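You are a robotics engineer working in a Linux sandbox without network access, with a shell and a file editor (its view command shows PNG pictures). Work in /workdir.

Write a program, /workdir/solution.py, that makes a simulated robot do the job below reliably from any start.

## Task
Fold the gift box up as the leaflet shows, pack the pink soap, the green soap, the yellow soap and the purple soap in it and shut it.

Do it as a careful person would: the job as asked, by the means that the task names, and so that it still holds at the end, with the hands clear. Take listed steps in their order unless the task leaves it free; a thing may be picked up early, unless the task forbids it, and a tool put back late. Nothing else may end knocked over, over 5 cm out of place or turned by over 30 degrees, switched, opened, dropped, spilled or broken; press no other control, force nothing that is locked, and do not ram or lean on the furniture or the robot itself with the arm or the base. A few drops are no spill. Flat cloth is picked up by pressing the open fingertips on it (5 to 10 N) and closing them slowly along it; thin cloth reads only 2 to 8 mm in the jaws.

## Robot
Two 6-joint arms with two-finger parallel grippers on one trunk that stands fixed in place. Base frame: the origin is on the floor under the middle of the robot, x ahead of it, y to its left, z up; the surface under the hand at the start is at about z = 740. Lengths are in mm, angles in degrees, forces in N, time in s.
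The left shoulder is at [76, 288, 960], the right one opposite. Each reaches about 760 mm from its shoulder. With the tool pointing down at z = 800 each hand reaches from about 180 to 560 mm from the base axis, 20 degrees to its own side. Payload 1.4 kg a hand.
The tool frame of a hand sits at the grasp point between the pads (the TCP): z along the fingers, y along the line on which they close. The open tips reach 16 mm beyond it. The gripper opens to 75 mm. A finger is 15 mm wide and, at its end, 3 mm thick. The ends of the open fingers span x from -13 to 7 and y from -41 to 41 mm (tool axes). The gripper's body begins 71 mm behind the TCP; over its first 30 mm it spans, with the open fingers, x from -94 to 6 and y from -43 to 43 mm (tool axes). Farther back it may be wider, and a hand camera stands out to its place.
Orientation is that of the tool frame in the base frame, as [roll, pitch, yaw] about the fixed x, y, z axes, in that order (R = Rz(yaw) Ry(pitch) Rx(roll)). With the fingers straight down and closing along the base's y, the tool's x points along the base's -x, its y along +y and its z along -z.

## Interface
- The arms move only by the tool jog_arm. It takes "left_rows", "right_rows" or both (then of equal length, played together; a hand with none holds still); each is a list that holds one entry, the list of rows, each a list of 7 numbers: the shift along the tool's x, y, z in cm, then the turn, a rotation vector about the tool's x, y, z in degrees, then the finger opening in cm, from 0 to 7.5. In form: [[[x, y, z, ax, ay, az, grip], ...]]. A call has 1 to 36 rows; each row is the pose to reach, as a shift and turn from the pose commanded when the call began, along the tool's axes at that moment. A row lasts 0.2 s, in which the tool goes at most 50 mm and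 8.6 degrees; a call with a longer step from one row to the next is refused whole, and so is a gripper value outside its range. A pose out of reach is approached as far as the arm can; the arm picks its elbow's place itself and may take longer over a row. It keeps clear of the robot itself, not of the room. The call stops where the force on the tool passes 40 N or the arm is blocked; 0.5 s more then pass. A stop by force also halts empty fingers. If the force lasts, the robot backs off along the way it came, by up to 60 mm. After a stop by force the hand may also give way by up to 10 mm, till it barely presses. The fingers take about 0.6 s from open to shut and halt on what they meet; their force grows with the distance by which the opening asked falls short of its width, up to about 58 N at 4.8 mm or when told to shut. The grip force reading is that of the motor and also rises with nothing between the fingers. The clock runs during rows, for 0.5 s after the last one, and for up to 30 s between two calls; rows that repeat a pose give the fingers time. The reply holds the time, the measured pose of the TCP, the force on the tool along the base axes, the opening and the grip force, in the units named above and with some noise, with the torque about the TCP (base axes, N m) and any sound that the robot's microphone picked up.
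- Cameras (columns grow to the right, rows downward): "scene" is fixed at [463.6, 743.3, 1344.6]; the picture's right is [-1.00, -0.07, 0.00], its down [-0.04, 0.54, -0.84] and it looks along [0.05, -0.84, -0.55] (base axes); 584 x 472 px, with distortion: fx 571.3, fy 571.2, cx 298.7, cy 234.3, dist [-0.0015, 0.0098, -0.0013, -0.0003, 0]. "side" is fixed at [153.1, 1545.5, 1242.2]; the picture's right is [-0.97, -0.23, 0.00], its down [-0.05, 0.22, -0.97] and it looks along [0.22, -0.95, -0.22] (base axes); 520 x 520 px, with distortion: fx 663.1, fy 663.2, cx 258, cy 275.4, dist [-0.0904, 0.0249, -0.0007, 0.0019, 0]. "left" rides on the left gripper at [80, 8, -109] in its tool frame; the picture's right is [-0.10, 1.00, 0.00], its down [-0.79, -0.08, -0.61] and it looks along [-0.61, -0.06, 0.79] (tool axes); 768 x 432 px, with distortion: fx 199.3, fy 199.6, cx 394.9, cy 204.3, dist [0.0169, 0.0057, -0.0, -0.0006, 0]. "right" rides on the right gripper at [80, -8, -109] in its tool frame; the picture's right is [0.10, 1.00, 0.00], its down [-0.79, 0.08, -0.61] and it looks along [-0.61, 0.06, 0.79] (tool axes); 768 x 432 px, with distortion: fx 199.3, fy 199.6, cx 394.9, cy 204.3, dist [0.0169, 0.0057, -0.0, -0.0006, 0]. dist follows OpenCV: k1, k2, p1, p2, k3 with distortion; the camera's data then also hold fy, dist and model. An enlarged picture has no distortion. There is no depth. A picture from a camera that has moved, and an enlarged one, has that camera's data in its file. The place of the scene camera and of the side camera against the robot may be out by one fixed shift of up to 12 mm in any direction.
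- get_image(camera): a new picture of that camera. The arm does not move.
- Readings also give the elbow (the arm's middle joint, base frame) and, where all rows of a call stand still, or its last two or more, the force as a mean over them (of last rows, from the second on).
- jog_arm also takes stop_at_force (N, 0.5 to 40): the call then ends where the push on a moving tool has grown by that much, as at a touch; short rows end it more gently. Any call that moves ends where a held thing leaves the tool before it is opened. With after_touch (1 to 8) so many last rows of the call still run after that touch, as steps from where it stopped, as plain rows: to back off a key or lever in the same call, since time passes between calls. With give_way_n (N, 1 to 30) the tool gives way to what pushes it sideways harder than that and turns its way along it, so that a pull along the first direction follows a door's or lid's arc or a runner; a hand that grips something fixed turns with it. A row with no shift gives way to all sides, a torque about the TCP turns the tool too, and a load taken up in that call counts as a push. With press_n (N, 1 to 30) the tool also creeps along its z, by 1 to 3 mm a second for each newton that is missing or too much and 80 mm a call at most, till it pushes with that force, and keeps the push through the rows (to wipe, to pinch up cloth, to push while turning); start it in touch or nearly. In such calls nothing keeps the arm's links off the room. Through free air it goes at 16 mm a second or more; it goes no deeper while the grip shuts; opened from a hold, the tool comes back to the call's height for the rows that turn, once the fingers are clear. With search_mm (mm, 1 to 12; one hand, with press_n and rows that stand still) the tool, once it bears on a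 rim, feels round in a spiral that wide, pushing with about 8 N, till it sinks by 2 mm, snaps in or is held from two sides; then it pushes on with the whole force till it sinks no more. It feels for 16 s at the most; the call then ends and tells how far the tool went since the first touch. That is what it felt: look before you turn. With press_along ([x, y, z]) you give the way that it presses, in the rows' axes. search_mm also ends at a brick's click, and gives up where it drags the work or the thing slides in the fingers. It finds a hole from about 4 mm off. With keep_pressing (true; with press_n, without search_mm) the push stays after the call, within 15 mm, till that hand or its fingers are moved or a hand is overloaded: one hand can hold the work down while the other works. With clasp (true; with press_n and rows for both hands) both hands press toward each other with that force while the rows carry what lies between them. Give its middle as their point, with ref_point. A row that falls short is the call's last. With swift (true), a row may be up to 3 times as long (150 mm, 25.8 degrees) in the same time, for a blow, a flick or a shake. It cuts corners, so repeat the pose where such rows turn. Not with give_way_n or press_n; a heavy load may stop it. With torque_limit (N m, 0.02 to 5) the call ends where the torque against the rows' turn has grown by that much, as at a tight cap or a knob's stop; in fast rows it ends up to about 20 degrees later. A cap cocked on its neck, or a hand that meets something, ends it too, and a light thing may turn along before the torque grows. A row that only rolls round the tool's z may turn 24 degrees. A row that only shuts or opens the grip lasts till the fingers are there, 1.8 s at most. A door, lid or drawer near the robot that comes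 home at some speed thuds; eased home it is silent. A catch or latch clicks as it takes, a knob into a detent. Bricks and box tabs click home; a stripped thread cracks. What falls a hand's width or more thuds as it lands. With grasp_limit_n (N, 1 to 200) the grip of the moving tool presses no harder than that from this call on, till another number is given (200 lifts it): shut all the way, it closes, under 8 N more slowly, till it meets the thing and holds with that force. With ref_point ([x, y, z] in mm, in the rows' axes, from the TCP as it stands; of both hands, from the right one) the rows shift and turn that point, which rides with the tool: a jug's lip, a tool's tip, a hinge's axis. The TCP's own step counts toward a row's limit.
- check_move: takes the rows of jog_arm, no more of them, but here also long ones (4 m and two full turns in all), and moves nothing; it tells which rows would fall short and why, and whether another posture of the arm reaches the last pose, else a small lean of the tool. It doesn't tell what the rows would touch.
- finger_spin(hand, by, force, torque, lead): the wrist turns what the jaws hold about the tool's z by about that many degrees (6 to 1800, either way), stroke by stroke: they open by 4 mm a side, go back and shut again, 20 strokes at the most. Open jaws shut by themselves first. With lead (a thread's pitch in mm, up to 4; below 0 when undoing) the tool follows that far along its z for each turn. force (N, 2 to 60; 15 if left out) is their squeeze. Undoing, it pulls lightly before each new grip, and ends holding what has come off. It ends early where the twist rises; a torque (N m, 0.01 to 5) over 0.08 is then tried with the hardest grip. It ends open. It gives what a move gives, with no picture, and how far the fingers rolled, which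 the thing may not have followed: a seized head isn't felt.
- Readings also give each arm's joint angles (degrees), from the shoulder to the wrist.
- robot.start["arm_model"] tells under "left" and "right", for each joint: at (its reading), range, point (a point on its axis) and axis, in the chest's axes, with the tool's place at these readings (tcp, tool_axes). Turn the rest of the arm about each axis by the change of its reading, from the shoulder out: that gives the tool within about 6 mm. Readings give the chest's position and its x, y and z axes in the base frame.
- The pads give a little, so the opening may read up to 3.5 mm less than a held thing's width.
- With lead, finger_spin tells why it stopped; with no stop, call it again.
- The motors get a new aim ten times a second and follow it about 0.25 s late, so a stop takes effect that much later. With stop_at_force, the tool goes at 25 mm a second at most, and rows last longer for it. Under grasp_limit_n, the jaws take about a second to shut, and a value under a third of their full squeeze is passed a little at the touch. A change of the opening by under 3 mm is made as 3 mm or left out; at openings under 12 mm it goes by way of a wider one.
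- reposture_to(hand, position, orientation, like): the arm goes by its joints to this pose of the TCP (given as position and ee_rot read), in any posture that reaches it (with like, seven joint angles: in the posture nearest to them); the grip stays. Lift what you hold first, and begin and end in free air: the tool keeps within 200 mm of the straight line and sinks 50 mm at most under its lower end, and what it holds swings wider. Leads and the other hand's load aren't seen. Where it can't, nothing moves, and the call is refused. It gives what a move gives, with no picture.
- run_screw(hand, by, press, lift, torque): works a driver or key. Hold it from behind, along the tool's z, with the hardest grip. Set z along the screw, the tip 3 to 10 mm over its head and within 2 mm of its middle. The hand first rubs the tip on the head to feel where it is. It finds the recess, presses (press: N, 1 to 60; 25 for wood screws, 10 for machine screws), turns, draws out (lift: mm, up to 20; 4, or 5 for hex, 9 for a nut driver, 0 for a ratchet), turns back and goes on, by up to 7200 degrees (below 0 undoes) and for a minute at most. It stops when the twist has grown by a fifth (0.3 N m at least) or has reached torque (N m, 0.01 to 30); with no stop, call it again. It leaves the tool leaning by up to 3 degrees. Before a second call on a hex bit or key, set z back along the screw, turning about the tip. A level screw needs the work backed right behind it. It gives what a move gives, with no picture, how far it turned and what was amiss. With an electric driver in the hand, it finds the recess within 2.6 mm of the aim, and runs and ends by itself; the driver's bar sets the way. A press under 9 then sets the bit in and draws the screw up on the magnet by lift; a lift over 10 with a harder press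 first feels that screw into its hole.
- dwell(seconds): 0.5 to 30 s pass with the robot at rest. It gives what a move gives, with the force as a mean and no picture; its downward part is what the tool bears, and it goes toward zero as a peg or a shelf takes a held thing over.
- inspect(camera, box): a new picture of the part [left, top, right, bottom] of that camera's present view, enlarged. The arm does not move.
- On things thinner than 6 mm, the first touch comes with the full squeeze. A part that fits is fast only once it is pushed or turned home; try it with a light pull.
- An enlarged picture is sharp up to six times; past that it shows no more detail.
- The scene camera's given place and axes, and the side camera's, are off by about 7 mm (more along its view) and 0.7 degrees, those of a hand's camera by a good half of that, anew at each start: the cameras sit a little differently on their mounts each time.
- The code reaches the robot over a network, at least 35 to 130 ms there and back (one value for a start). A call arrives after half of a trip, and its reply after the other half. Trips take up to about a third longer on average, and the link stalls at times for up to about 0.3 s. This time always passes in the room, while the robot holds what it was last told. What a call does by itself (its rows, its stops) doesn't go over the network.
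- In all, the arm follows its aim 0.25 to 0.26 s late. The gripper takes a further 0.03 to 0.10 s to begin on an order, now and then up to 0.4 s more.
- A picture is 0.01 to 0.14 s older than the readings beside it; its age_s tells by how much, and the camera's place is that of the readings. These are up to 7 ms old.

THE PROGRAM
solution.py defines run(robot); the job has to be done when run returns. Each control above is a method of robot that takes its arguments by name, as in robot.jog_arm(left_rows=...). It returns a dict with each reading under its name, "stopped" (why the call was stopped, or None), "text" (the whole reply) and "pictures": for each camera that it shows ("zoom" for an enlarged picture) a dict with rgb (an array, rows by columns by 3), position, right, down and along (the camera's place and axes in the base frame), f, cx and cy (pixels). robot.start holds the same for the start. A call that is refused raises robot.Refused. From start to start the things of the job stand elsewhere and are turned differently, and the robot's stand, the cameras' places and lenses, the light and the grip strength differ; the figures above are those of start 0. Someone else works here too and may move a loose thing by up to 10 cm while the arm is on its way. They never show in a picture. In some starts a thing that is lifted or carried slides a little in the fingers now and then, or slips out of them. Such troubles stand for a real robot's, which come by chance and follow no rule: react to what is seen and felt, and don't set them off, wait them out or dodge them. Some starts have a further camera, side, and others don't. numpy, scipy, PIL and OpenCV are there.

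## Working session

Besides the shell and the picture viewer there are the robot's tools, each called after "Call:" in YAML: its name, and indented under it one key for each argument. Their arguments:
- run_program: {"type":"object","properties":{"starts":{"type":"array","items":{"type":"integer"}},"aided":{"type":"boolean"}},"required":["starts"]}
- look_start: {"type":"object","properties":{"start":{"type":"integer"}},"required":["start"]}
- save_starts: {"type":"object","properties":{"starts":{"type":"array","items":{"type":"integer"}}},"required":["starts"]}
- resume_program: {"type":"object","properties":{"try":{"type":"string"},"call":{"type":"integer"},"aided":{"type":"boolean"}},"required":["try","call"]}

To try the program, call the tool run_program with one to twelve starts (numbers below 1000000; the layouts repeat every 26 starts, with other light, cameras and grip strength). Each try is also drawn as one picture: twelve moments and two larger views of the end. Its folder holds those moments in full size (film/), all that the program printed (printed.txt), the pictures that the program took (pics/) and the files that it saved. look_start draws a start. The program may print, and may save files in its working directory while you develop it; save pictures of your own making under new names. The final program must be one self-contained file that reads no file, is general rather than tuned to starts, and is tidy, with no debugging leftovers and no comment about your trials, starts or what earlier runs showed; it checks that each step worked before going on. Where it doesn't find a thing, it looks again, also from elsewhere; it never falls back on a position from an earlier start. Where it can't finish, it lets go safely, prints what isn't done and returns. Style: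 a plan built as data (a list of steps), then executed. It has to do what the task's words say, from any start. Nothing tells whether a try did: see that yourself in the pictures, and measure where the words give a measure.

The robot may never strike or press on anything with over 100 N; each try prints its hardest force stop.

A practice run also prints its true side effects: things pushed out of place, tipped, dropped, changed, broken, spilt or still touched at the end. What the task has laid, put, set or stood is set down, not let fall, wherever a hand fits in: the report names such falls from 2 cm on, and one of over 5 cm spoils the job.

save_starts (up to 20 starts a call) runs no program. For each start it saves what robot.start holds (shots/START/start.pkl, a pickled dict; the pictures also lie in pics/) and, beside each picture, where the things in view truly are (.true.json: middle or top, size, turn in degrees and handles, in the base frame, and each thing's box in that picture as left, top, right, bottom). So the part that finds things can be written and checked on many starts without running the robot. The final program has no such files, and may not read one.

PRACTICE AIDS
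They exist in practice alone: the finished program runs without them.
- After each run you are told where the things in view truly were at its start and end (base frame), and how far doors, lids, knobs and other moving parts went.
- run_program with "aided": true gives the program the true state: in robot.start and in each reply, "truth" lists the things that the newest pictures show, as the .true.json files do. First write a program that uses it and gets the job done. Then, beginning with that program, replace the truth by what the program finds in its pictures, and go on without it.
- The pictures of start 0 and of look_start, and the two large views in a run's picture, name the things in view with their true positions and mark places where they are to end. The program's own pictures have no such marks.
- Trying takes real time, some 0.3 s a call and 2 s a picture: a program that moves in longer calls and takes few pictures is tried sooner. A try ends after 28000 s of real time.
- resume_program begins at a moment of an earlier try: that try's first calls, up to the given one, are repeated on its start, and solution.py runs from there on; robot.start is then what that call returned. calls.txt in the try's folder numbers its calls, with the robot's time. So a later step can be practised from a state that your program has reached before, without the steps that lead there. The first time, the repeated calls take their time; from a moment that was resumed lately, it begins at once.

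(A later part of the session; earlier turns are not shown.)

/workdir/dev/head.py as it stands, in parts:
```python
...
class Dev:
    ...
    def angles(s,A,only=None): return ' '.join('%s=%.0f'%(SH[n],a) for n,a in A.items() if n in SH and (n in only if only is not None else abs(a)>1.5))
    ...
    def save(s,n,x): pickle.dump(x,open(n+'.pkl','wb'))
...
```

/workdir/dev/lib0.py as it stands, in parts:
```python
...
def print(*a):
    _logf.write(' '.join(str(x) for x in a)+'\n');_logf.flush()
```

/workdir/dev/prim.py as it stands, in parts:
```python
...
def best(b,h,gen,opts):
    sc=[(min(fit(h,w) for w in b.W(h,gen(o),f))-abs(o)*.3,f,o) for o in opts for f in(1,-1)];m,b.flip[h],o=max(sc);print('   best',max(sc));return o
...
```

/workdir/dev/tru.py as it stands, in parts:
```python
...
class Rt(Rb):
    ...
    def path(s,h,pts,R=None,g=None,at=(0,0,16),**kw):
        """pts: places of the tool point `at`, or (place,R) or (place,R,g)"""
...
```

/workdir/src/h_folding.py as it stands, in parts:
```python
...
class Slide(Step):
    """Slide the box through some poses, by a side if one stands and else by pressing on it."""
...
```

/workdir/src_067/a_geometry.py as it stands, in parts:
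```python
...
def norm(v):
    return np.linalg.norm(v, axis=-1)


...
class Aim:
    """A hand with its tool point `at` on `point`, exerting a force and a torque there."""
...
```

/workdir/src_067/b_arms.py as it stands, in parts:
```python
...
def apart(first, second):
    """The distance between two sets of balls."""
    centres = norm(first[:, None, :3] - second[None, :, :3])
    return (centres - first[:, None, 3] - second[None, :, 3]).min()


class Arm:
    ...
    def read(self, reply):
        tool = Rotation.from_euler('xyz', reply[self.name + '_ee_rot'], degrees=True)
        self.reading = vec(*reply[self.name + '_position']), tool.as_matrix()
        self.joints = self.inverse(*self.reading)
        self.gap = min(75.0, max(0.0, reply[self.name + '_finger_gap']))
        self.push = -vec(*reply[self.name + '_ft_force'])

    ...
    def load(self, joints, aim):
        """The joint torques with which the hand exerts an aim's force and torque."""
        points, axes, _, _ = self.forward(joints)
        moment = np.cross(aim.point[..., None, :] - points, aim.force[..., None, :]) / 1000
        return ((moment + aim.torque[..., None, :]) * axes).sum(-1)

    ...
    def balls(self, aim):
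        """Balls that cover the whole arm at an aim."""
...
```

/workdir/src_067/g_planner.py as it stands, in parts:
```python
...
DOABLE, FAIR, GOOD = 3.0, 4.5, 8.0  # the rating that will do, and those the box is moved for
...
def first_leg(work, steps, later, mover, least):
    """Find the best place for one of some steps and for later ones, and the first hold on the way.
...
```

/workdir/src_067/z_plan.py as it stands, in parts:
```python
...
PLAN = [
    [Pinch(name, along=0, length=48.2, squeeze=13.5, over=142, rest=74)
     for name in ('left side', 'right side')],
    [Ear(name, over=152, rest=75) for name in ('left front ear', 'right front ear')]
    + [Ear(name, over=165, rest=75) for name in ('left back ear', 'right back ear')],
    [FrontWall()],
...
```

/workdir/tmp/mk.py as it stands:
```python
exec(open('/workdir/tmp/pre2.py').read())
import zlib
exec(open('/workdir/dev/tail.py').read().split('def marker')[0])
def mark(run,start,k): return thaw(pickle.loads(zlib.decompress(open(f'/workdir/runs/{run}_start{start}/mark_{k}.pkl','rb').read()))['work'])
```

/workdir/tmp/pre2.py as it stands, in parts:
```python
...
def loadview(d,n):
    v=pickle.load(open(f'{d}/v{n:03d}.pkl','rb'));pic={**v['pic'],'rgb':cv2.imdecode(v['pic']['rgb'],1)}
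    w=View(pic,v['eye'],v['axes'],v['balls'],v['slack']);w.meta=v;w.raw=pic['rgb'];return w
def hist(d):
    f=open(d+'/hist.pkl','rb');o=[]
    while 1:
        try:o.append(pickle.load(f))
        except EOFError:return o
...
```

```bash
cd /workdir && cat > tmp/mem.py <<'E'
exec(open('/workdir/tmp/mk.py').read())
import tracemalloc,resource
exec(open('/workdir/src/z_plan.py').read())
print('base rss',resource.getrusage(0).ru_maxrss/1e3)
for run,start,k in [('069',49,0),('069',63,0),('069',64,1),('069',65,8)]:
    w=mark(run,start,k)
    tracemalloc.start();t=time.time()
    steps,later=PLAN[k],PLAN[k+1]
    if k==8: steps,later=PLAN[9],[]
    turning = max(w.box.angles['left side'], w.box.angles['right side']) > 55
    leg=first_leg(w,steps,later,Slide(turning),GOOD)
    print(start,k,'peak MB',tracemalloc.get_traced_memory()[1]/1e6,'t %.1f'%(time.time()-t),'rss',resource.getrusage(0).ru_maxrss/1e3, None if leg is None else leg[2][-1]);tracemalloc.stop()
E
python3 tmp/mem.py; cat src/e_table.py
```

```text
base rss 131.78
49 0 peak MB 372.0778 t 3.2 rss 531.044 [454.5 153.8 101.9]
63 0 peak MB 372.07528 t 2.3 rss 532.576 None
64 1 peak MB 372.075272 t 6.1 rss 532.576 [397.4 224.9 137.8]
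65 8 peak MB 372.075264 t 5.2 rss 532.764 [359.7  75.6 171.5]


# ---------------------------------------------------------------- the table

CELL = 6.0
MAP_CORNER = vec(100, -560, TABLE)
MAP = MAP_CORNER + CELL * np.dstack([*np.mgrid[:150, :220], np.zeros((150, 220))])


def cell_of(points):
    """Indices of the map's cells, and of their layers if heights are given."""
    count = points.shape[-1]
    index = np.rint((points - MAP_CORNER[:count]) / CELL).astype(int)
    return tuple(np.moveaxis(np.clip(index, 0, [149, 219, 69][:count]), -1, 0))


class Table:
    """Where the mat is bare, where it ends and how high other things on it may stand."""

    def __init__(self, views, box):
        seen, green, bright = np.zeros((3, *MAP.shape[:2]))
        for view in views:
            pixels = view.pixels(MAP)
            shown = view.covers(MAP) & (sample(view.clear, pixels) > 0.99)
            shown &= view.eye[2] - TABLE > 0.35 * norm(MAP - view.eye)
            red, middle, blue = np.moveaxis(sample(view.rgb, pixels), 2, 0)
            mat = shown & (middle > 1.2 * red + 2) & (middle > blue)
            if mat.any():
                seen += shown
                green += mat
                bright += shown & (red > 1.15 * np.median(middle[mat]))
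        under = np.zeros(seen.shape, bool)
        under[cell_of(box.points()[:, :2])] = True
        under = ndimage.binary_dilation(under, iterations=3)
        bare = ndimage.binary_opening(green > 0.3 * seen)
        patches, _ = ndimage.label(bare | under)
        bare &= patches == np.median(patches[under])
        top = np.zeros(seen.shape, np.uint8)
        cv2.fillConvexPoly(top, cv2.convexHull(cv2.findNonZero(bare.astype(np.uint8))), 1)
        self.inland = CELL * (ndimage.distance_transform_edt(top)
                              - ndimage.distance_transform_edt(1 - top)) + 12
        before = (np.cumsum(top, axis=0) < 3) & top.any(0) & (MAP[..., 0] > TRUNK - 12)
        taken = ndimage.binary_opening(~(bare | under | before), border_value=1)
        tall = ndimage.binary_closing(taken & (bright > 0.4 * seen), iterations=2)
        self.height = taken * (24 + 2 * CELL * ndimage.distance_transform_edt(tall))
        self.room = CELL * ndimage.distance_transform_edt(
            CELL * np.arange(70) >= self.height[..., None]).astype(np.float32)

    def footing(self, points):
        """How far some points lie within the table's edge."""
        return self.inland[cell_of(points[..., :2])]

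    def clearance(self, points, radius=0):
        """How far some balls stay from everything on the table but the box."""
        return self.room[cell_of(points)] - radius
```

```bash
cd /workdir && awk '($1>=225 && $1<=300) || ($1>=360 && $1<=420)' runs/069_start64/log.txt | cut -c1-210; grep -l "leant" runs/06[6-9]_start*/log.txt
```

```text
 231   look [56, 57, 58] 904 0.95 [] [418.5 245.5 -12.2]  err [-12.5   4.5   0.8] 
 234     settled left 1 [ 0.2  0.3 -0. ]
 252   look [59, 60, 61] 965 0.92 [] [418.  202.  127.3]  err [-13.    5.    1.3] 
 252 == fold the right side up [418.  202.  127.3] real 443
 252   way left [False] cost 0.0 rating [12.]
 256   look [62, 63, 64] 865 0.93 [] [418.2 202.1 127.3]  err [-12.8   5.1   1.3] 
 262     settled left 2 [ 0.5 -1.2  0.9]
 263     TEXT stopped in row 4 (left hand): the force on the tool passed its limit at 40 N (the readings are from after the stop); the commanded pose is now the measured one
 263 SETBACK the arm stopped (stopped in row 4 (left hand): the force on the tool passed its limit at 40 N (the readings are from after the stop); the commanded pose is now the measured one)
 270   look [65, 66, 67] 1094 0.94 [230] [417.9 203.1 127.3] s+=-0 err [-12.1   6.1   1.3] 
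 270 == fold the right side up [417.9 203.1 127.3] real 472
 270   way left [False] cost 0.0 rating [12.]
 277   look [68, 69, 70] 867 0.92 [] [418.2 201.8 127.3]  err [-11.8   4.8   1.3] 
 280     settled left 1 [-0.6 -1.  -0.5]
 282     down l lag [0 -1 1] F [1 2 -22] g 74.7 tip [103 1 1] z [-2 0 -57]  
 284     squeezed l lag [2 -2 1] F [-8 -0 -27] g 68.8 tip [100 2 1] z [-2 0 -57] s+=0 
 291     held l lag [-3 -2 -2] F [-7 -0 -27] g 65.4 tip [98 2 18] z [22 0 -53] s+=35 
 294   look [71, 72, 73] 943 0.93 [154] [418.5 202.1 127.3] s+=15 err [-12.5   5.1   1.3] 
 294 == fold the right side up [418.5 202.1 127.3] real 511
 294   way left [False] cost 0.0 rating [12.]
 298   look [74, 75, 76] 867 0.92 [] [418.4 202.  127.4]  err [-12.6   5.    1.4] 
 360     held l lag [-4 -2 -3] F [-0 1 -18] g 27.0 tip [62 2 13] z [28 1 -50] s+=138 
 365   look [89, 90, 91] 950 0.89 [146] [417.4 204.9 127.8] s+=78 err [-12.6   4.9   0.8] 
 368 MARK 1 s+=78 s-=81
 368 == fold the left front ear in [417.4 204.9 127.8] real 635
 371   way left [] cost 0.0 rating [6.2]
 371   way right [] cost 0.0 rating [11.9]
 383     TEXT the left forearm leant on something, up to 7 N
 383   look [92, 93, 94] 668 0.62 [] [418.2 205.  127.8]  err [-10.8   5.    0.8] 
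 389     settled left 2 [ 9.5 -1.2 10.7]
 391     TEXT the right forearm leant on something, up to 7 N
 392     TEXT the right forearm leant on something, up to 7 N
 393     TEXT the right forearm leant on something, up to 5 N
 393     settled right 2 [-0.1 -1.2 -7.6]
 395     TEXT the right forearm leant on something, up to 5 N
 405     swept l lag [1 5 -3] F [-1 1 -1] g 0.0 tip [-70 -30 38] z [-9 7 -56] fe-=141 s-=66 
 414     nudged l lag [0 -2 -1] F [9 5 1] g 0.0 tip [-101 -23 41] z [-8 9 -56] fe-=80 s-=92 
runs/069_start64/log.txt
```

```bash
cd /workdir && python3 tmp/h.py 069 64 255 268 l s+ s- | cut -c1-200; python3 tmp/h.py 069 64 370 396 lr fe- | cut -c1-250; sed -n 1,193p src/b_arms.py
```

```text
256.2 l tip[105 2 16] z[-2 0 -57] lag[-2 -2 0] F[1 -0 -1] g75 | s+=0 s-=80 [431. 197. 126.]  
258.6 l tip[104 1 16] z[-2 0 -57] lag[-1 -1 1] F[-2 -2 -0] g75 | s+=0 s-=80 [431. 197. 126.]  
259.6 l tip[102 -1 16] z[-2 -0 -57] lag[1 1 1] F[-0 -0 1] g75 | s+=0 s-=80 [431. 197. 126.]  
260.6 l tip[105 2 17] z[-1 1 -57] lag[-2 -2 0] F[-3 -3 -2] g75 | s+=0 s-=80 [431. 197. 126.]  
261.6 l tip[102 -0 17] z[-2 0 -57] lag[1 -0 -1] F[0 1 1] g75 | s+=0 s-=80 [431. 197. 126.]  
263.0 l tip[101 1 4] z[-2 0 -57] lag[1 -2 -3] F[0 0 0] g75 | s+=0 s-=80 [430. 197. 126.]  
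263.8 l tip[102 0 2] z[-2 0 -57] lag[-0 0 0] F[1 2 -3] g75 | s+=0 s-=80 [430. 197. 126.]  
264.6 l tip[103 0 2] z[-2 -0 -57] lag[-0 0 0] F[0 2 -2] g75 | s+=0 s-=80 [430. 197. 126.]  
265.8 l tip[103 1 53] z[-2 0 -57] lag[1 -0 -1] F[3 4 1] g75 | s+=0 s-=80 [430. 197. 126.]  
371.3 l tip[231 -106 231] z[-2 -9 -56] lag[3 3 -1] F[0 0 2] g75 r tip[-480 452 232] z[-10 -6 -56] lag[-0 -1 -2] F[0 0 0] g75 |  [430. 200. 127.]  
376.8 l tip[232 -106 231] z[-2 -9 -56] lag[3 3 -2] F[0 1 0] g75 r tip[4 129 36] z[-0 -10 -56] lag[-4 -1 -2] F[-1 0 -1] g0 |  [430. 200. 127.]  
383.2 l tip[-131 -149 91] z[-14 1 -55] lag[19 37 -26] F[-10 -10 0] g0 r tip[-6 151 22] z[-2 -5 -57] lag[6 -23 12] F[-0 -1 2] g0 | fe-=0 [430. 200. 127.]  
385.5 l tip[-115 -132 45] z[-10 6 -56] lag[2 19 20] F[6 9 2] g0 r tip[-9 157 19] z[-3 -4 -57] lag[9 -30 15] F[1 -2 0] g0 | fe-=0 [429. 200. 127.]  
386.5 l tip[-117 -119 89] z[-10 6 -56] lag[4 6 -24] F[4 4 -1] g0 r tip[-9 157 19] z[-3 -4 -57] lag[9 -30 15] F[-0 -2 0] g0 | fe-=0 [429. 200. 127.]  
387.8 l tip[-110 -110 56] z[-8 9 -56] lag[-3 -3 9] F[3 3 1] g0 r tip[-9 157 19] z[-3 -4 -57] lag[9 -30 15] F[1 -2 -0] g0 | fe-=0 [429. 200. 127.]  
388.9 l tip[-120 -120 76] z[-10 6 -56] lag[7 7 -11] F[-7 -9 1] g0 r tip[-9 157 19] z[-3 -4 -57] lag[9 -29 15] F[0 -2 0] g0 | fe-=0 [429. 200. 127.]  
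389.7 l tip[-123 -122 80] z[-10 6 -56] lag[10 9 -15] F[-3 -2 -1] g0 r tip[-10 153 20] z[-2 -4 -57] lag[9 -27 13] F[0 2 1] g0 | fe-=0 [429. 200. 127.]  
390.8 l tip[-122 -123 80] z[-11 6 -56] lag[9 10 -15] F[-4 -4 0] g0 r tip[-3 138 29] z[-1 -7 -57] lag[2 -11 5] F[4 -10 1] g0 | fe-=0 [429. 200. 127.]  
391.8 l tip[-122 -124 80] z[-11 6 -56] lag[9 11 -15] F[-3 -3 -0] g0 r tip[-4 136 29] z[-1 -8 -56] lag[3 -9 5] F[1 -4 2] g0 | fe-=0 [429. 200. 127.]  
392.8 l tip[-122 -124 80] z[-11 6 -56] lag[9 11 -15] F[-3 -2 0] g0 r tip[-2 127 26] z[-0 -10 -56] lag[1 -1 8] F[-1 2 3] g0 | fe-=0 [429. 200. 127.]  
395.0 l tip[-121 -126 80] z[-11 6 -56] lag[8 11 -15] F[-5 -3 -0] g0 r tip[6 107 6] z[1 -13 -55] lag[-7 18 -2] F[1 -1 -17] g0 | fe-=0 [428. 200. 127.]  


# ---------------------------------------------------------------- arms

LIMITS = np.array([[-148, 173], [-88, 118], [22, 175], [-88, 88], [2, 178], [-118, 118]])
UPPER_ARM, FOREARM, WRIST_LINK, ELBOW_BEND = 264.0, 252.3, 74.2, 13.76
WRIST = vec(-44.2, 0, -166.1)  # the wrist's middle in the tool frame
SERVO_GIVE = np.degrees(1 / vec(78, 78, 78, 10.5, 10.5, 10.5))  # degrees per N m, as read
HIDDEN_GIVE = vec(0.05, 0.05, 0.05, 0.7, 0.6, 0.5)  # degrees per N m that no reading shows
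FRICTION = vec(0.12, 0.35, 0.3, 0.22, 0.22, 0.2)  # how far friction leaves a joint short
MAX_LEAD, MAX_TWIST = 105.0, 23.0  # a command farther from the hand reads as a blocked arm
TRUNK = 162.0  # the hands stay ahead of this x
COMFORT = 12.0  # spare degrees, or spare pairs of mm, beyond which no pose is preferred

# An arm's errors, their usual values and their spread: joint offsets, sag under its own
# weight (degrees per N m), and shift and turn of its camera and of its foot.
USUAL_ERRORS = np.array([[0] * 6, [0, 0.05, -0.03, 0.6, 0.7, 0], [0] * 6, [0, 0, 0, 0, -0.7, 0]])
ERROR_SPREAD = np.array([[1, 1, 1, 2.5, 2.5, 2.5], [0.01, 0.03, 0.05, 0.25, 0.25, 0.1],
                         [4, 4, 4, 0.25, 0.25, 0.25], [6, 3, 2, 0.3, 0.5, 0.01]])

# Corners of a hand's body and camera in the tool frame.
HULL = np.array([(x, side * width, z) for side in (-1, 1) for x, width, z in (
    (102, 25, -90), (102, 25, -130), (-102, 75, -55), (8, 75, -50), (-44, 40, -200))], float)


def hand_balls(gap):
    """Balls (x, y, z, radius) that cover a hand, in the tool frame."""
    fingers = [(x, y + gap / 2, z, r) for x, y, z, r in (
        (0, 1, 8, 8), (-11, 3, -12, 17), (-24, 7, -38, 27), (-68, 8, -66, 24), (-14, 8, -66, 22))]
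    paired = fingers + [(-72, 30, -84, 22), (-14, 30, -84, 22)]
    single = [(-44, 0, -80, 26), (-44, 0, -120, 40), (-44, 0, -166, 44), (30, 0, -115, 20), (80, 0, -109, 30)]
    return np.array([(x, side * y, z, r) for x, y, z, r in paired for side in (-1, 1)] + single)


def placed_balls(aim):
    balls = hand_balls(aim.gap)
    return np.c_[balls[:, :3] @ aim.axes.T + aim.tcp, balls[:, 3]]


def apart(first, second):
    """The distance between two sets of balls."""
    centres = norm(first[:, None, :3] - second[None, :, :3])
    return (centres - first[:, None, 3] - second[None, :, 3]).min()


class Arm:
    """One arm's kinematics, its calibration and what it was last told."""

    def __init__(self, name, start):
        self.name = name
        self.side = 1 if name == 'right' else -1
        self.base = vec(60, -300 * self.side, 960)
        self.offset, self.sag, self.mount, self.foot = USUAL_ERRORS
        self.heading = np.zeros(6)
        self.read(start)
        eye, axes = camera_pose(start['pictures'][name])
        tcp, tool = self.reading
        self.camera = tool.T @ (eye - tcp), tool.T @ axes
        self.aim = Aim(tcp, tool, self.gap, ZERO)
        self.resume()

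    def read(self, reply):
        tool = Rotation.from_euler('xyz', reply[self.name + '_ee_rot'], degrees=True)
        self.reading = vec(*reply[self.name + '_position']), tool.as_matrix()
        self.joints = self.inverse(*self.reading)
        self.gap = min(75.0, max(0.0, reply[self.name + '_finger_gap']))
        self.push = -vec(*reply[self.name + '_ft_force'])

    def resume(self):
        """Go on from where the hand is, after the robot has dropped its command."""
        self.command = self.reading
        self.aim = self.aim.unloaded()
        self.aim = self.actual().but(gap=self.gap)

    def forward(self, joints):
        """Joint points, joint axes, TCP and tool axes for one or many sets of joint angles."""
        q = np.radians(joints)[..., None]
        yaw = self.side * q[..., 0, :]
        out, across = np.cos(yaw) * X + np.sin(yaw) * Y, np.cos(yaw) * Y - np.sin(yaw) * X

        def along(pitch):
            return np.sin(pitch) * out + np.cos(pitch) * UP

        pitch = q[..., 1, :] + q[..., 2, :] + q[..., 3, :]
        shoulder = self.base + 20 * out
        elbow = shoulder + UPPER_ARM * along(q[..., 1, :])
        fore = elbow + FOREARM * along(q[..., 1, :] + q[..., 2, :] - np.radians(ELBOW_BEND))
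        wrist = fore + WRIST_LINK * along(pitch)
        unrolled = along(pitch + np.pi / 2)
        z = along(pitch) * np.sin(q[..., 4, :]) + self.side * across * np.cos(q[..., 4, :])
        roll = self.side * q[..., 5, :]
        x = unrolled * np.cos(roll) + np.cross(z, unrolled) * np.sin(roll)
        tool = np.stack([x, np.cross(z, x), z], -1)
        points = np.stack([shoulder - 20 * out, shoulder, elbow, fore, wrist, wrist], -2)
        axes = np.stack([self.side * UP + 0 * out, across, across, across,
                         self.side * unrolled, self.side * z], -2)
        return points, axes, wrist - tool @ WRIST, tool

    def inverse(self, tcp, tool):
        """Elbow-up joint angles; out of reach, the elbow's angle falls below its limit."""
        wrist = tcp + tool @ WRIST - self.base
        yaw = np.arctan2(wrist[..., 1], wrist[..., 0])
        c, s = np.cos(yaw), np.sin(yaw)
        z = tool[..., 2]
        pitch = np.arctan2(z[..., 0] * c + z[..., 1] * s, z[..., 2]) % (2 * np.pi)
        sideways = np.arcsin(np.clip(z[..., 1] * c - z[..., 0] * s, -1, 1))
        out = norm(wrist[..., :2]) - 20 - WRIST_LINK * np.sin(pitch)
        up = wrist[..., 2] - WRIST_LINK * np.cos(pitch)
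        fold = (out ** 2 + up ** 2 - UPPER_ARM ** 2 - FOREARM ** 2) / (2 * UPPER_ARM * FOREARM)
        bend = np.arccos(np.clip(fold, -1, 1))
        shoulder = np.arctan2(out, up) - np.arctan2(FOREARM * np.sin(bend),
                                                    UPPER_ARM + FOREARM * np.cos(bend))
        elbow = bend + np.radians(ELBOW_BEND) - np.maximum(fold - 1, 0)
        unrolled = np.stack([np.cos(pitch) * c, np.cos(pitch) * s, -np.sin(pitch)], -1)
        roll = np.arctan2((np.cross(unrolled, tool[..., 0]) * z).sum(-1),
                          (unrolled * tool[..., 0]).sum(-1))
        return np.degrees(np.stack([self.side * yaw, shoulder, elbow, pitch - shoulder - elbow,
                                    np.pi / 2 - self.side * sideways, self.side * roll], -1))

    def weight(self, joints):
        """The torque of the arm's own weight at each joint."""
        points, axes, tcp, tool = self.forward(joints)
        upper, fore, wrist = np.moveaxis((points[..., 1:4, :] + points[..., 2:5, :]) / 2, -2, 0)
        torque = 0
        for last, middle, newtons in ((1, upper, 11.8), (2, fore, 9.3), (3, wrist, 4.4),
                                      (5, tcp + tool @ vec(-44, 0, -110), 8.8)):
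            moment = np.cross(middle[..., None, :] - points, -UP * newtons / 1000)
            torque = torque + (moment * axes).sum(-1) * (np.arange(6) <= last)
        return torque

    def load(self, joints, aim):
        """The joint torques with which the hand exerts an aim's force and torque."""
        points, axes, _, _ = self.forward(joints)
        moment = np.cross(aim.point[..., None, :] - points, aim.force[..., None, :]) / 1000
        return ((moment + aim.torque[..., None, :]) * axes).sum(-1)

    def true_pose(self, joints, load=0):
        """Where the tool truly is when the joints read so."""
        tcp, tool = self.forward(joints + self.offset + self.sag * self.weight(joints)
                                 - HIDDEN_GIVE * load)[2:]
        tilt = rot(self.foot[3:])
        return self.base + self.foot[:3] + tilt @ (tcp - self.base), tilt @ tool

    def joints_behind(self, picture):
        """What the joints read when the hand's camera took a picture."""
        eye, axes = camera_pose(picture)
        tool = axes @ self.camera[1].T
        return self.inverse(eye - tool @ self.camera[0], tool)

    def true_camera(self, joints):
        tcp, tool = self.true_pose(joints, self.load(joints, self.aim))
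        eye, axes = self.camera
        return tcp + tool @ (eye + self.mount[:3]), tool @ rot(self.mount[3:]) @ axes

    def actual(self, at=None):
        """The present aim, moved to where the hand has truly got to."""
        tcp, tool = self.true_pose(self.joints, self.load(self.joints, self.aim))
        at = self.aim.at if at is None else at
        return self.aim.but(point=tcp + tool @ at, axes=tool, at=at)

    def spare(self, aim):
        """How well one or many aims suit the arm: the least of its margins, at most COMFORT."""
        joints = self.inverse(aim.tcp - self.foot[:3], aim.axes)
        states = [joints]
        if aim.force.any():
            states.append(joints + self.load(joints, aim) * (SERVO_GIVE + HIDDEN_GIVE))
        states = np.array(states) - self.offset
        tcp, tool = self.forward(states)[2:]
        rearmost = tcp[..., 0] + (tool[..., 0, :] @ HULL.T).min(-1)
        margins = [np.minimum(states - LIMITS[:, 0], LIMITS[:, 1] - states).min(-1),
                   (rearmost - TRUNK) / 2, (MAX_LEAD + 8 - norm(tcp - tcp[0])) / 2]
        return np.minimum(np.min(margins, axis=(0, 1)), COMFORT)

    def balls(self, aim):
        """Balls that cover the whole arm at an aim."""
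        points, axes, _, _ = self.forward(self.inverse(aim.tcp, aim.axes))
        links = [(*(points[link] + (points[link + 1] - points[link]) * k / count), radius)
                 for link, radius, count in ((1, 48, 6), (2, 48, 6), (3, 48, 2))
                 for k in range(count)]
        motor = (*(points[4] - 60 * self.side * axes[4]), 44)
        return np.vstack([links, motor, placed_balls(aim)])

    def joints_at(self, aim):
        """What the joints read at an aim, and the torques they bear there."""
        tilt = rot(self.foot[3:]).T
        aim = aim.placed(self.base - tilt @ (self.base + self.foot[:3]), tilt)
        joints = self.inverse(aim.tcp, aim.axes)
        load = self.load(joints, aim)
        return joints - self.offset - self.sag * self.weight(joints) + HIDDEN_GIVE * load, load

    def aim_at(self, joints, gap=75.0):
        return Aim(*self.forward(joints)[2:], gap, ZERO)
```

```bash
cd /workdir && cat > tmp/c64.py <<'E'
exec(open('/workdir/tmp/mk.py').read())
d='/workdir/runs/069_start64'
w=mark('069',64,1)
for h in hist(d):
    t=h['r']['clock']
    if 376<t<430:
        B=[];Bg=[]
        for arm,a in zip(w.arms,h['arms']):
            B.append(arm.balls(Aim(**a['actual'])));Bg.append(arm.balls(Aim(**a['aim'])))
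        D=norm(B[0][:,None,:3]-B[1][None,:,:3])-B[0][:,None,3]-B[1][None,:,3]
        i,j=np.unravel_index(D.argmin(),D.shape)
        print('%.1f actual %.0f (%d,%d) aim %.0f'%(t,D.min(),i,j,apart(*Bg)),B[0][i].round(),B[1][j].round(),h['arms'][0]['joints'].round(),h['arms'][1]['joints'].round(),'leant' in h['r']['text'])
W=Image.new('RGB',(1800,500))
for i,n in enumerate((92,93,94)):
    v=loadview(d,n);h,w_=v.rgb.shape[:2]
    W.paste(Image.fromarray(v.raw).resize((600,int(600*h/w_))),(600*i,0))
W.save('/workdir/tmp/o.png')
E
python3 tmp/c64.py | head -20; ls runs/069_start64/film runs/069_start64/pics | head -30
```

```text
376.8 actual 145 (21,14) aim 146 [ 391.  379. 1055.   24.] [353. 187. 973.  44.] [-21.  10.  91.  64.  91. -45.] [57. 61. 53. 57. 93. 23.] False
383.2 actual 33 (6,14) aim 22 [ 337.  286. 1017.   48.] [351. 181. 952.  44.] [ 4. 70. 27. 68. 78. 87.] [57. 63. 54. 60. 93. 23.] True
385.5 actual 27 (6,14) aim 20 [341. 287. 995.  48.] [350. 179. 945.  44.] [ 4. 74. 31. 69. 78. 86.] [57. 63. 54. 61. 93. 23.] False
386.5 actual 43 (6,14) aim 20 [ 334.  282. 1031.   48.] [350. 179. 945.  44.] [ 5. 68. 32. 73. 78. 87.] [57. 63. 54. 61. 93. 23.] False
387.8 actual 38 (6,14) aim 20 [ 335.  282. 1025.   48.] [350. 179. 945.  44.] [ 5. 71. 34. 72. 78. 87.] [57. 63. 54. 61. 93. 23.] False
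388.9 actual 33 (6,14) aim 20 [ 337.  281. 1017.   48.] [350. 179. 946.  44.] [ 5. 70. 31. 72. 78. 87.] [57. 63. 54. 61. 93. 23.] False
389.7 actual 29 (6,14) aim 20 [ 338.  281. 1013.   48.] [352. 179. 948.  44.] [ 5. 70. 30. 72. 78. 87.] [57. 63. 54. 61. 93. 23.] False
390.8 actual 21 (6,14) aim 20 [ 338.  281. 1013.   48.] [355. 182. 962.  44.] [ 5. 70. 30. 72. 78. 87.] [57. 62. 53. 58. 92. 23.] True
391.8 actual 20 (6,14) aim 20 [ 338.  282. 1013.   48.] [356. 183. 963.  44.] [ 5. 70. 30. 72. 78. 87.] [57. 63. 52. 59. 92. 23.] True
392.8 actual 20 (6,14) aim 20 [ 338.  282. 1013.   48.] [356. 184. 963.  44.] [ 5. 70. 30. 72. 78. 87.] [57. 62. 54. 55. 93. 23.] True
395.0 actual 22 (6,14) aim 37 [ 338.  282. 1013.   48.] [360. 192. 946.  44.] [ 4. 70. 31. 72. 78. 87.] [57. 66. 52. 50. 93. 23.] True
396.6 actual 21 (7,14) aim 32 [ 379.  278. 1016.   48.] [362. 192. 946.  44.] [ 5. 73. 38. 64. 78. 87.] [57. 66. 52. 50. 93. 23.] False
398.4 actual 49 (7,14) aim 58 [ 366.  289. 1048.   48.] [362. 192. 946.  44.] [ 3. 66. 51. 58. 78. 85.] [57. 66. 52. 50. 93. 23.] False
401.5 actual 52 (28,25) aim 56 [459. 206. 873.  22.] [385. 147. 859.  22.] [ 8. 45. 87. 42. 78. 90.] [57. 66. 52. 50. 93. 23.] False
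405.1 actual 50 (28,25) aim 56 [458. 205. 873.  22.] [385. 147. 859.  22.] [ 8. 45. 87. 42. 78. 90.] [57. 66. 52. 50. 93. 23.] False
408.3 actual 69 (33,14) aim 72 [499. 158. 960.  30.] [362. 192. 946.  44.] [ 2. 47. 74. 56. 78. 84.] [57. 66. 52. 50. 93. 23.] False
411.3 actual 33 (8,12) aim 38 [ 378.  224. 1071.   48.] [ 322.  128. 1005.   48.] [14. 57. 64. 52. 78. 96.] [57. 66. 52. 50. 93. 23.] False
413.7 actual 48 (10,14) aim 56 [ 434.  233. 1058.   48.] [361. 192. 946.  44.] [11. 50. 78. 47. 78. 93.] [57. 66. 52. 50. 93. 23.] False
415.7 actual 42 (8,12) aim 46 [ 373.  226. 1088.   48.] [ 323.  128. 1005.   48.] [14. 55. 63. 56. 78. 97.] [57. 66. 52. 50. 93. 23.] False
417.0 actual 38 (8,12) aim 41 [ 374.  226. 1087.   48.] [ 323.  126. 1012.   48.] [14. 55. 63. 56. 78. 97.] [57. 65. 52. 47. 93. 23.] False
runs/069_start64/film:
00_0s.png
01_36s.png
02_91s.png
03_145s.png
04_231s.png
05_327s.png
06_506s.png
07_703s.png
08_873s.png
09_1022s.png
10_1256s.png
11_1444s.png

runs/069_start64/pics:
000_left.json
000_left.png
000_right.json
000_right.png
000_scene.json
000_scene.png
000_side.json
000_side.png
001_zoom.json
001_zoom.png
002_zoom.json
002_zoom.png
003_zoom.json
003_zoom.png
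010_zoom.json
```

View /workdir/tmp/o.png

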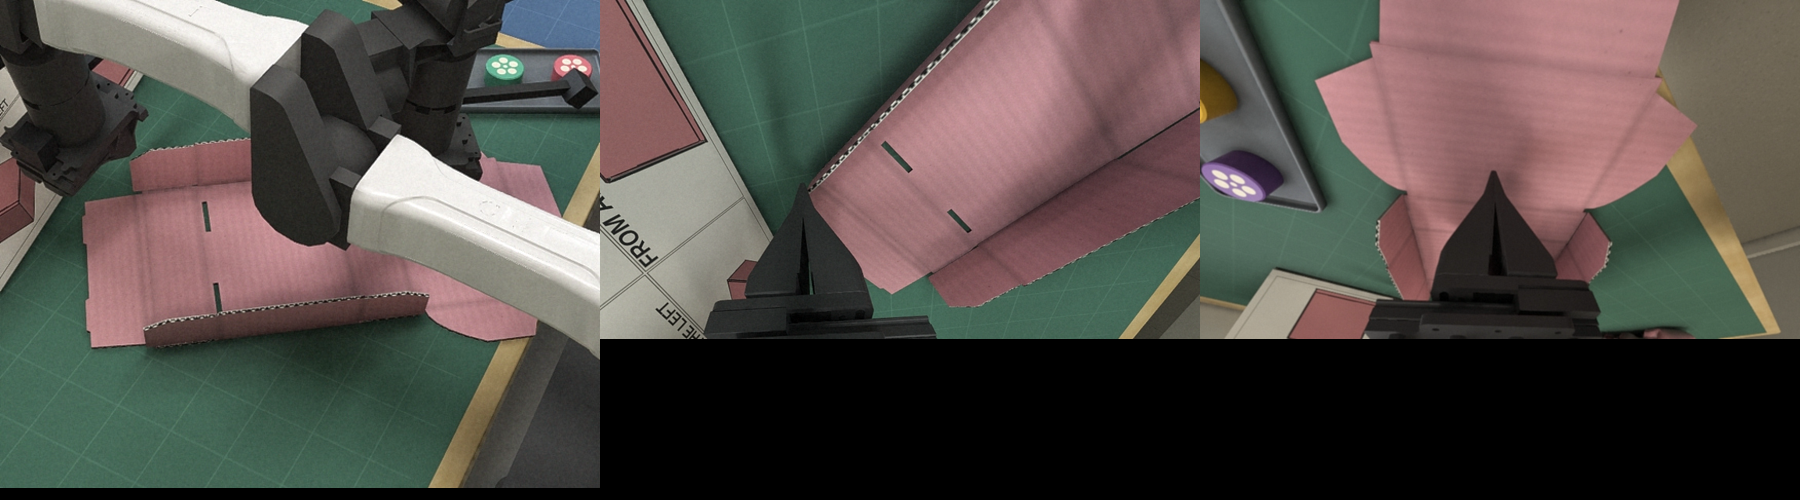

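```bash
cd /workdir && cat > tmp/cc.py <<'E'
exec(open('/workdir/tmp/mk.py').read())
import os
def cat(i): return 'upper' if i<6 else 'elbow' if i<8 else 'fore' if i<12 else 'wristlink' if i<14 else 'motor' if i==14 else 'cam' if i>=32 else 'barrel' if i>=29 else 'hand'
R={}
for d in sorted(glob.glob('/workdir/runs/06[6-9]_start*')):
    if not os.path.exists(d+'/mark_1.pkl'): continue
    run,st=d.split('/')[-1].split('_start');w=mark(run,st,1);best={}
    for h in hist(d):
        if h['r']['clock']<130: continue
        B=[arm.balls(Aim(**a['actual'])) for arm,a in zip(w.arms,h['arms'])]
        D=norm(B[0][:,None,:3]-B[1][None,:,:3])-B[0][:,None,3]-B[1][None,:,3]
        i,j=np.unravel_index(D.argmin(),D.shape);k=tuple(sorted((cat(i),cat(j))))
        lag=max(norm(a['aim']['point']-a['actual']['point']) for a in h['arms'])
        if k not in best or D.min()<best[k][0]: best[k]=(round(D.min()),st,round(h['r']['clock']),round(lag))
    for k,v in best.items(): R.setdefault(k,[]).append(v)
for k,v in R.items():
    if min(v)[0]<50: print(k,sorted(v)[:6])
E
python3 tmp/cc.py; python3 - <<'E'
import pickle
s=pickle.load(open('/workdir/shots/0/start.pkl','rb'))
print(s['arm_model']['left'])
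E
```

```text
('upper', 'wristlink') [(0, '57', 373, 2), (49, '43', 444, 3), (67, '65', 396, 4), (68, '40', 486, 2), (87, '48', 354, 5), (118, '39', 358, 3)]
('fore', 'motor') [(-14, '64', 419, 25), (4, '24', 392, 21), (27, '29', 374, 2), (36, '48', 377, 3), (41, '65', 397, 4), (43, '32', 394, 4)]
('cam', 'motor') [(5, '27', 753, 40), (15, '48', 842, 2), (17, '34', 617, 9), (29, '65', 653, 7), (30, '24', 742, 8), (38, '39', 368, 6)]
('elbow', 'motor') [(20, '64', 393, 21), (32, '29', 344, 3), (32, '32', 390, 3), (61, '65', 574, 3), (65, '48', 349, 6), (75, '30', 420, 2)]
('hand', 'motor') [(13, '35', 715, 89), (22, '39', 614, 9), (44, '65', 435, 2), (45, '27', 503, 5), (46, '48', 415, 3), (48, '57', 636, 9)]
('hand', 'hand') [(2, '27', 754, 49), (12, '35', 706, 6), (15, '26', 718, 85), (16, '36', 655, 75), (26, '43', 705, 74), (28, '71', 1387, 10)]
('cam', 'cam') [(10, '41', 746, 3), (10, '51', 694, 6), (12, '71', 715, 8), (13, '36', 652, 11), (13, '48', 758, 11), (14, '47', 749, 2)]
('cam', 'hand') [(2, '27', 752, 7), (14, '65', 749, 80), (16, '29', 683, 11), (17, '57', 711, 9), (28, '24', 763, 2), (31, '30', 646, 10)]
('motor', 'upper') [(25, '29', 553, 2), (31, '65', 578, 2), (33, '47', 470, 1), (34, '51', 454, 2), (42, '43', 441, 3), (49, '40', 481, 3)]
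('barrel', 'cam') [(-1, '27', 746, 6), (10, '48', 834, 20), (27, '43', 693, 25), (30, '30', 728, 9), (88, '26', 599, 2), (92, '36', 495, 3)]
('fore', 'wristlink') [(13, '32', 416, 7), (33, '64', 411, 20), (47, '43', 465, 2), (49, '48', 370, 1), (50, '40', 503, 2), (67, '29', 369, 3)]
('elbow', 'wristlink') [(24, '43', 473, 4), (31, '40', 510, 5), (47, '29', 366, 2), (57, '65', 390, 4)]
('barrel', 'motor') [(41, '32', 402, 8), (72, '65', 442, 4), (76, '28', 446, 2), (78, '48', 425, 4)]
{'at': [35.6, 24.28, 0.0, 81.29, 74.72, 90.35, 35.69], 'range': [[-148.0, 173.0], [-88.0, 118.0], [0.0, 0.0], [2.0, 175.0], [-88.0, 88.0], [2.0, 178.0], [-118.0, 118.0]], 'point': [[60.0, 300.0, -40.9], [76.2, 288.3, 0.0], [76.2, 288.3, 0.0], [164.5, 225.1, 240.7], [369.5, 78.4, 232.7], [401.3, 55.6, 158.5], [369.2, 78.9, 123.4]], 'axis': [[0.0, 0.0, -1.0], [0.5822, 0.8131, 0.0], [0.0, 0.0, 0.0], [0.5822, 0.8131, 0.0], [0.5822, 0.8131, 0.0], [0.8131, -0.5822, -0.005], [0.0005, -0.0079, 1.0]], 'slides': [False, False, False, False, False, False, False], 'tcp': [325.1, 79.8, -7.6], 'tool_axes': [[-1.0, -0.0014, 0.0005], [-0.0014, 1.0, 0.0079], [-0.0005, 0.0079, -1.0]]}
```

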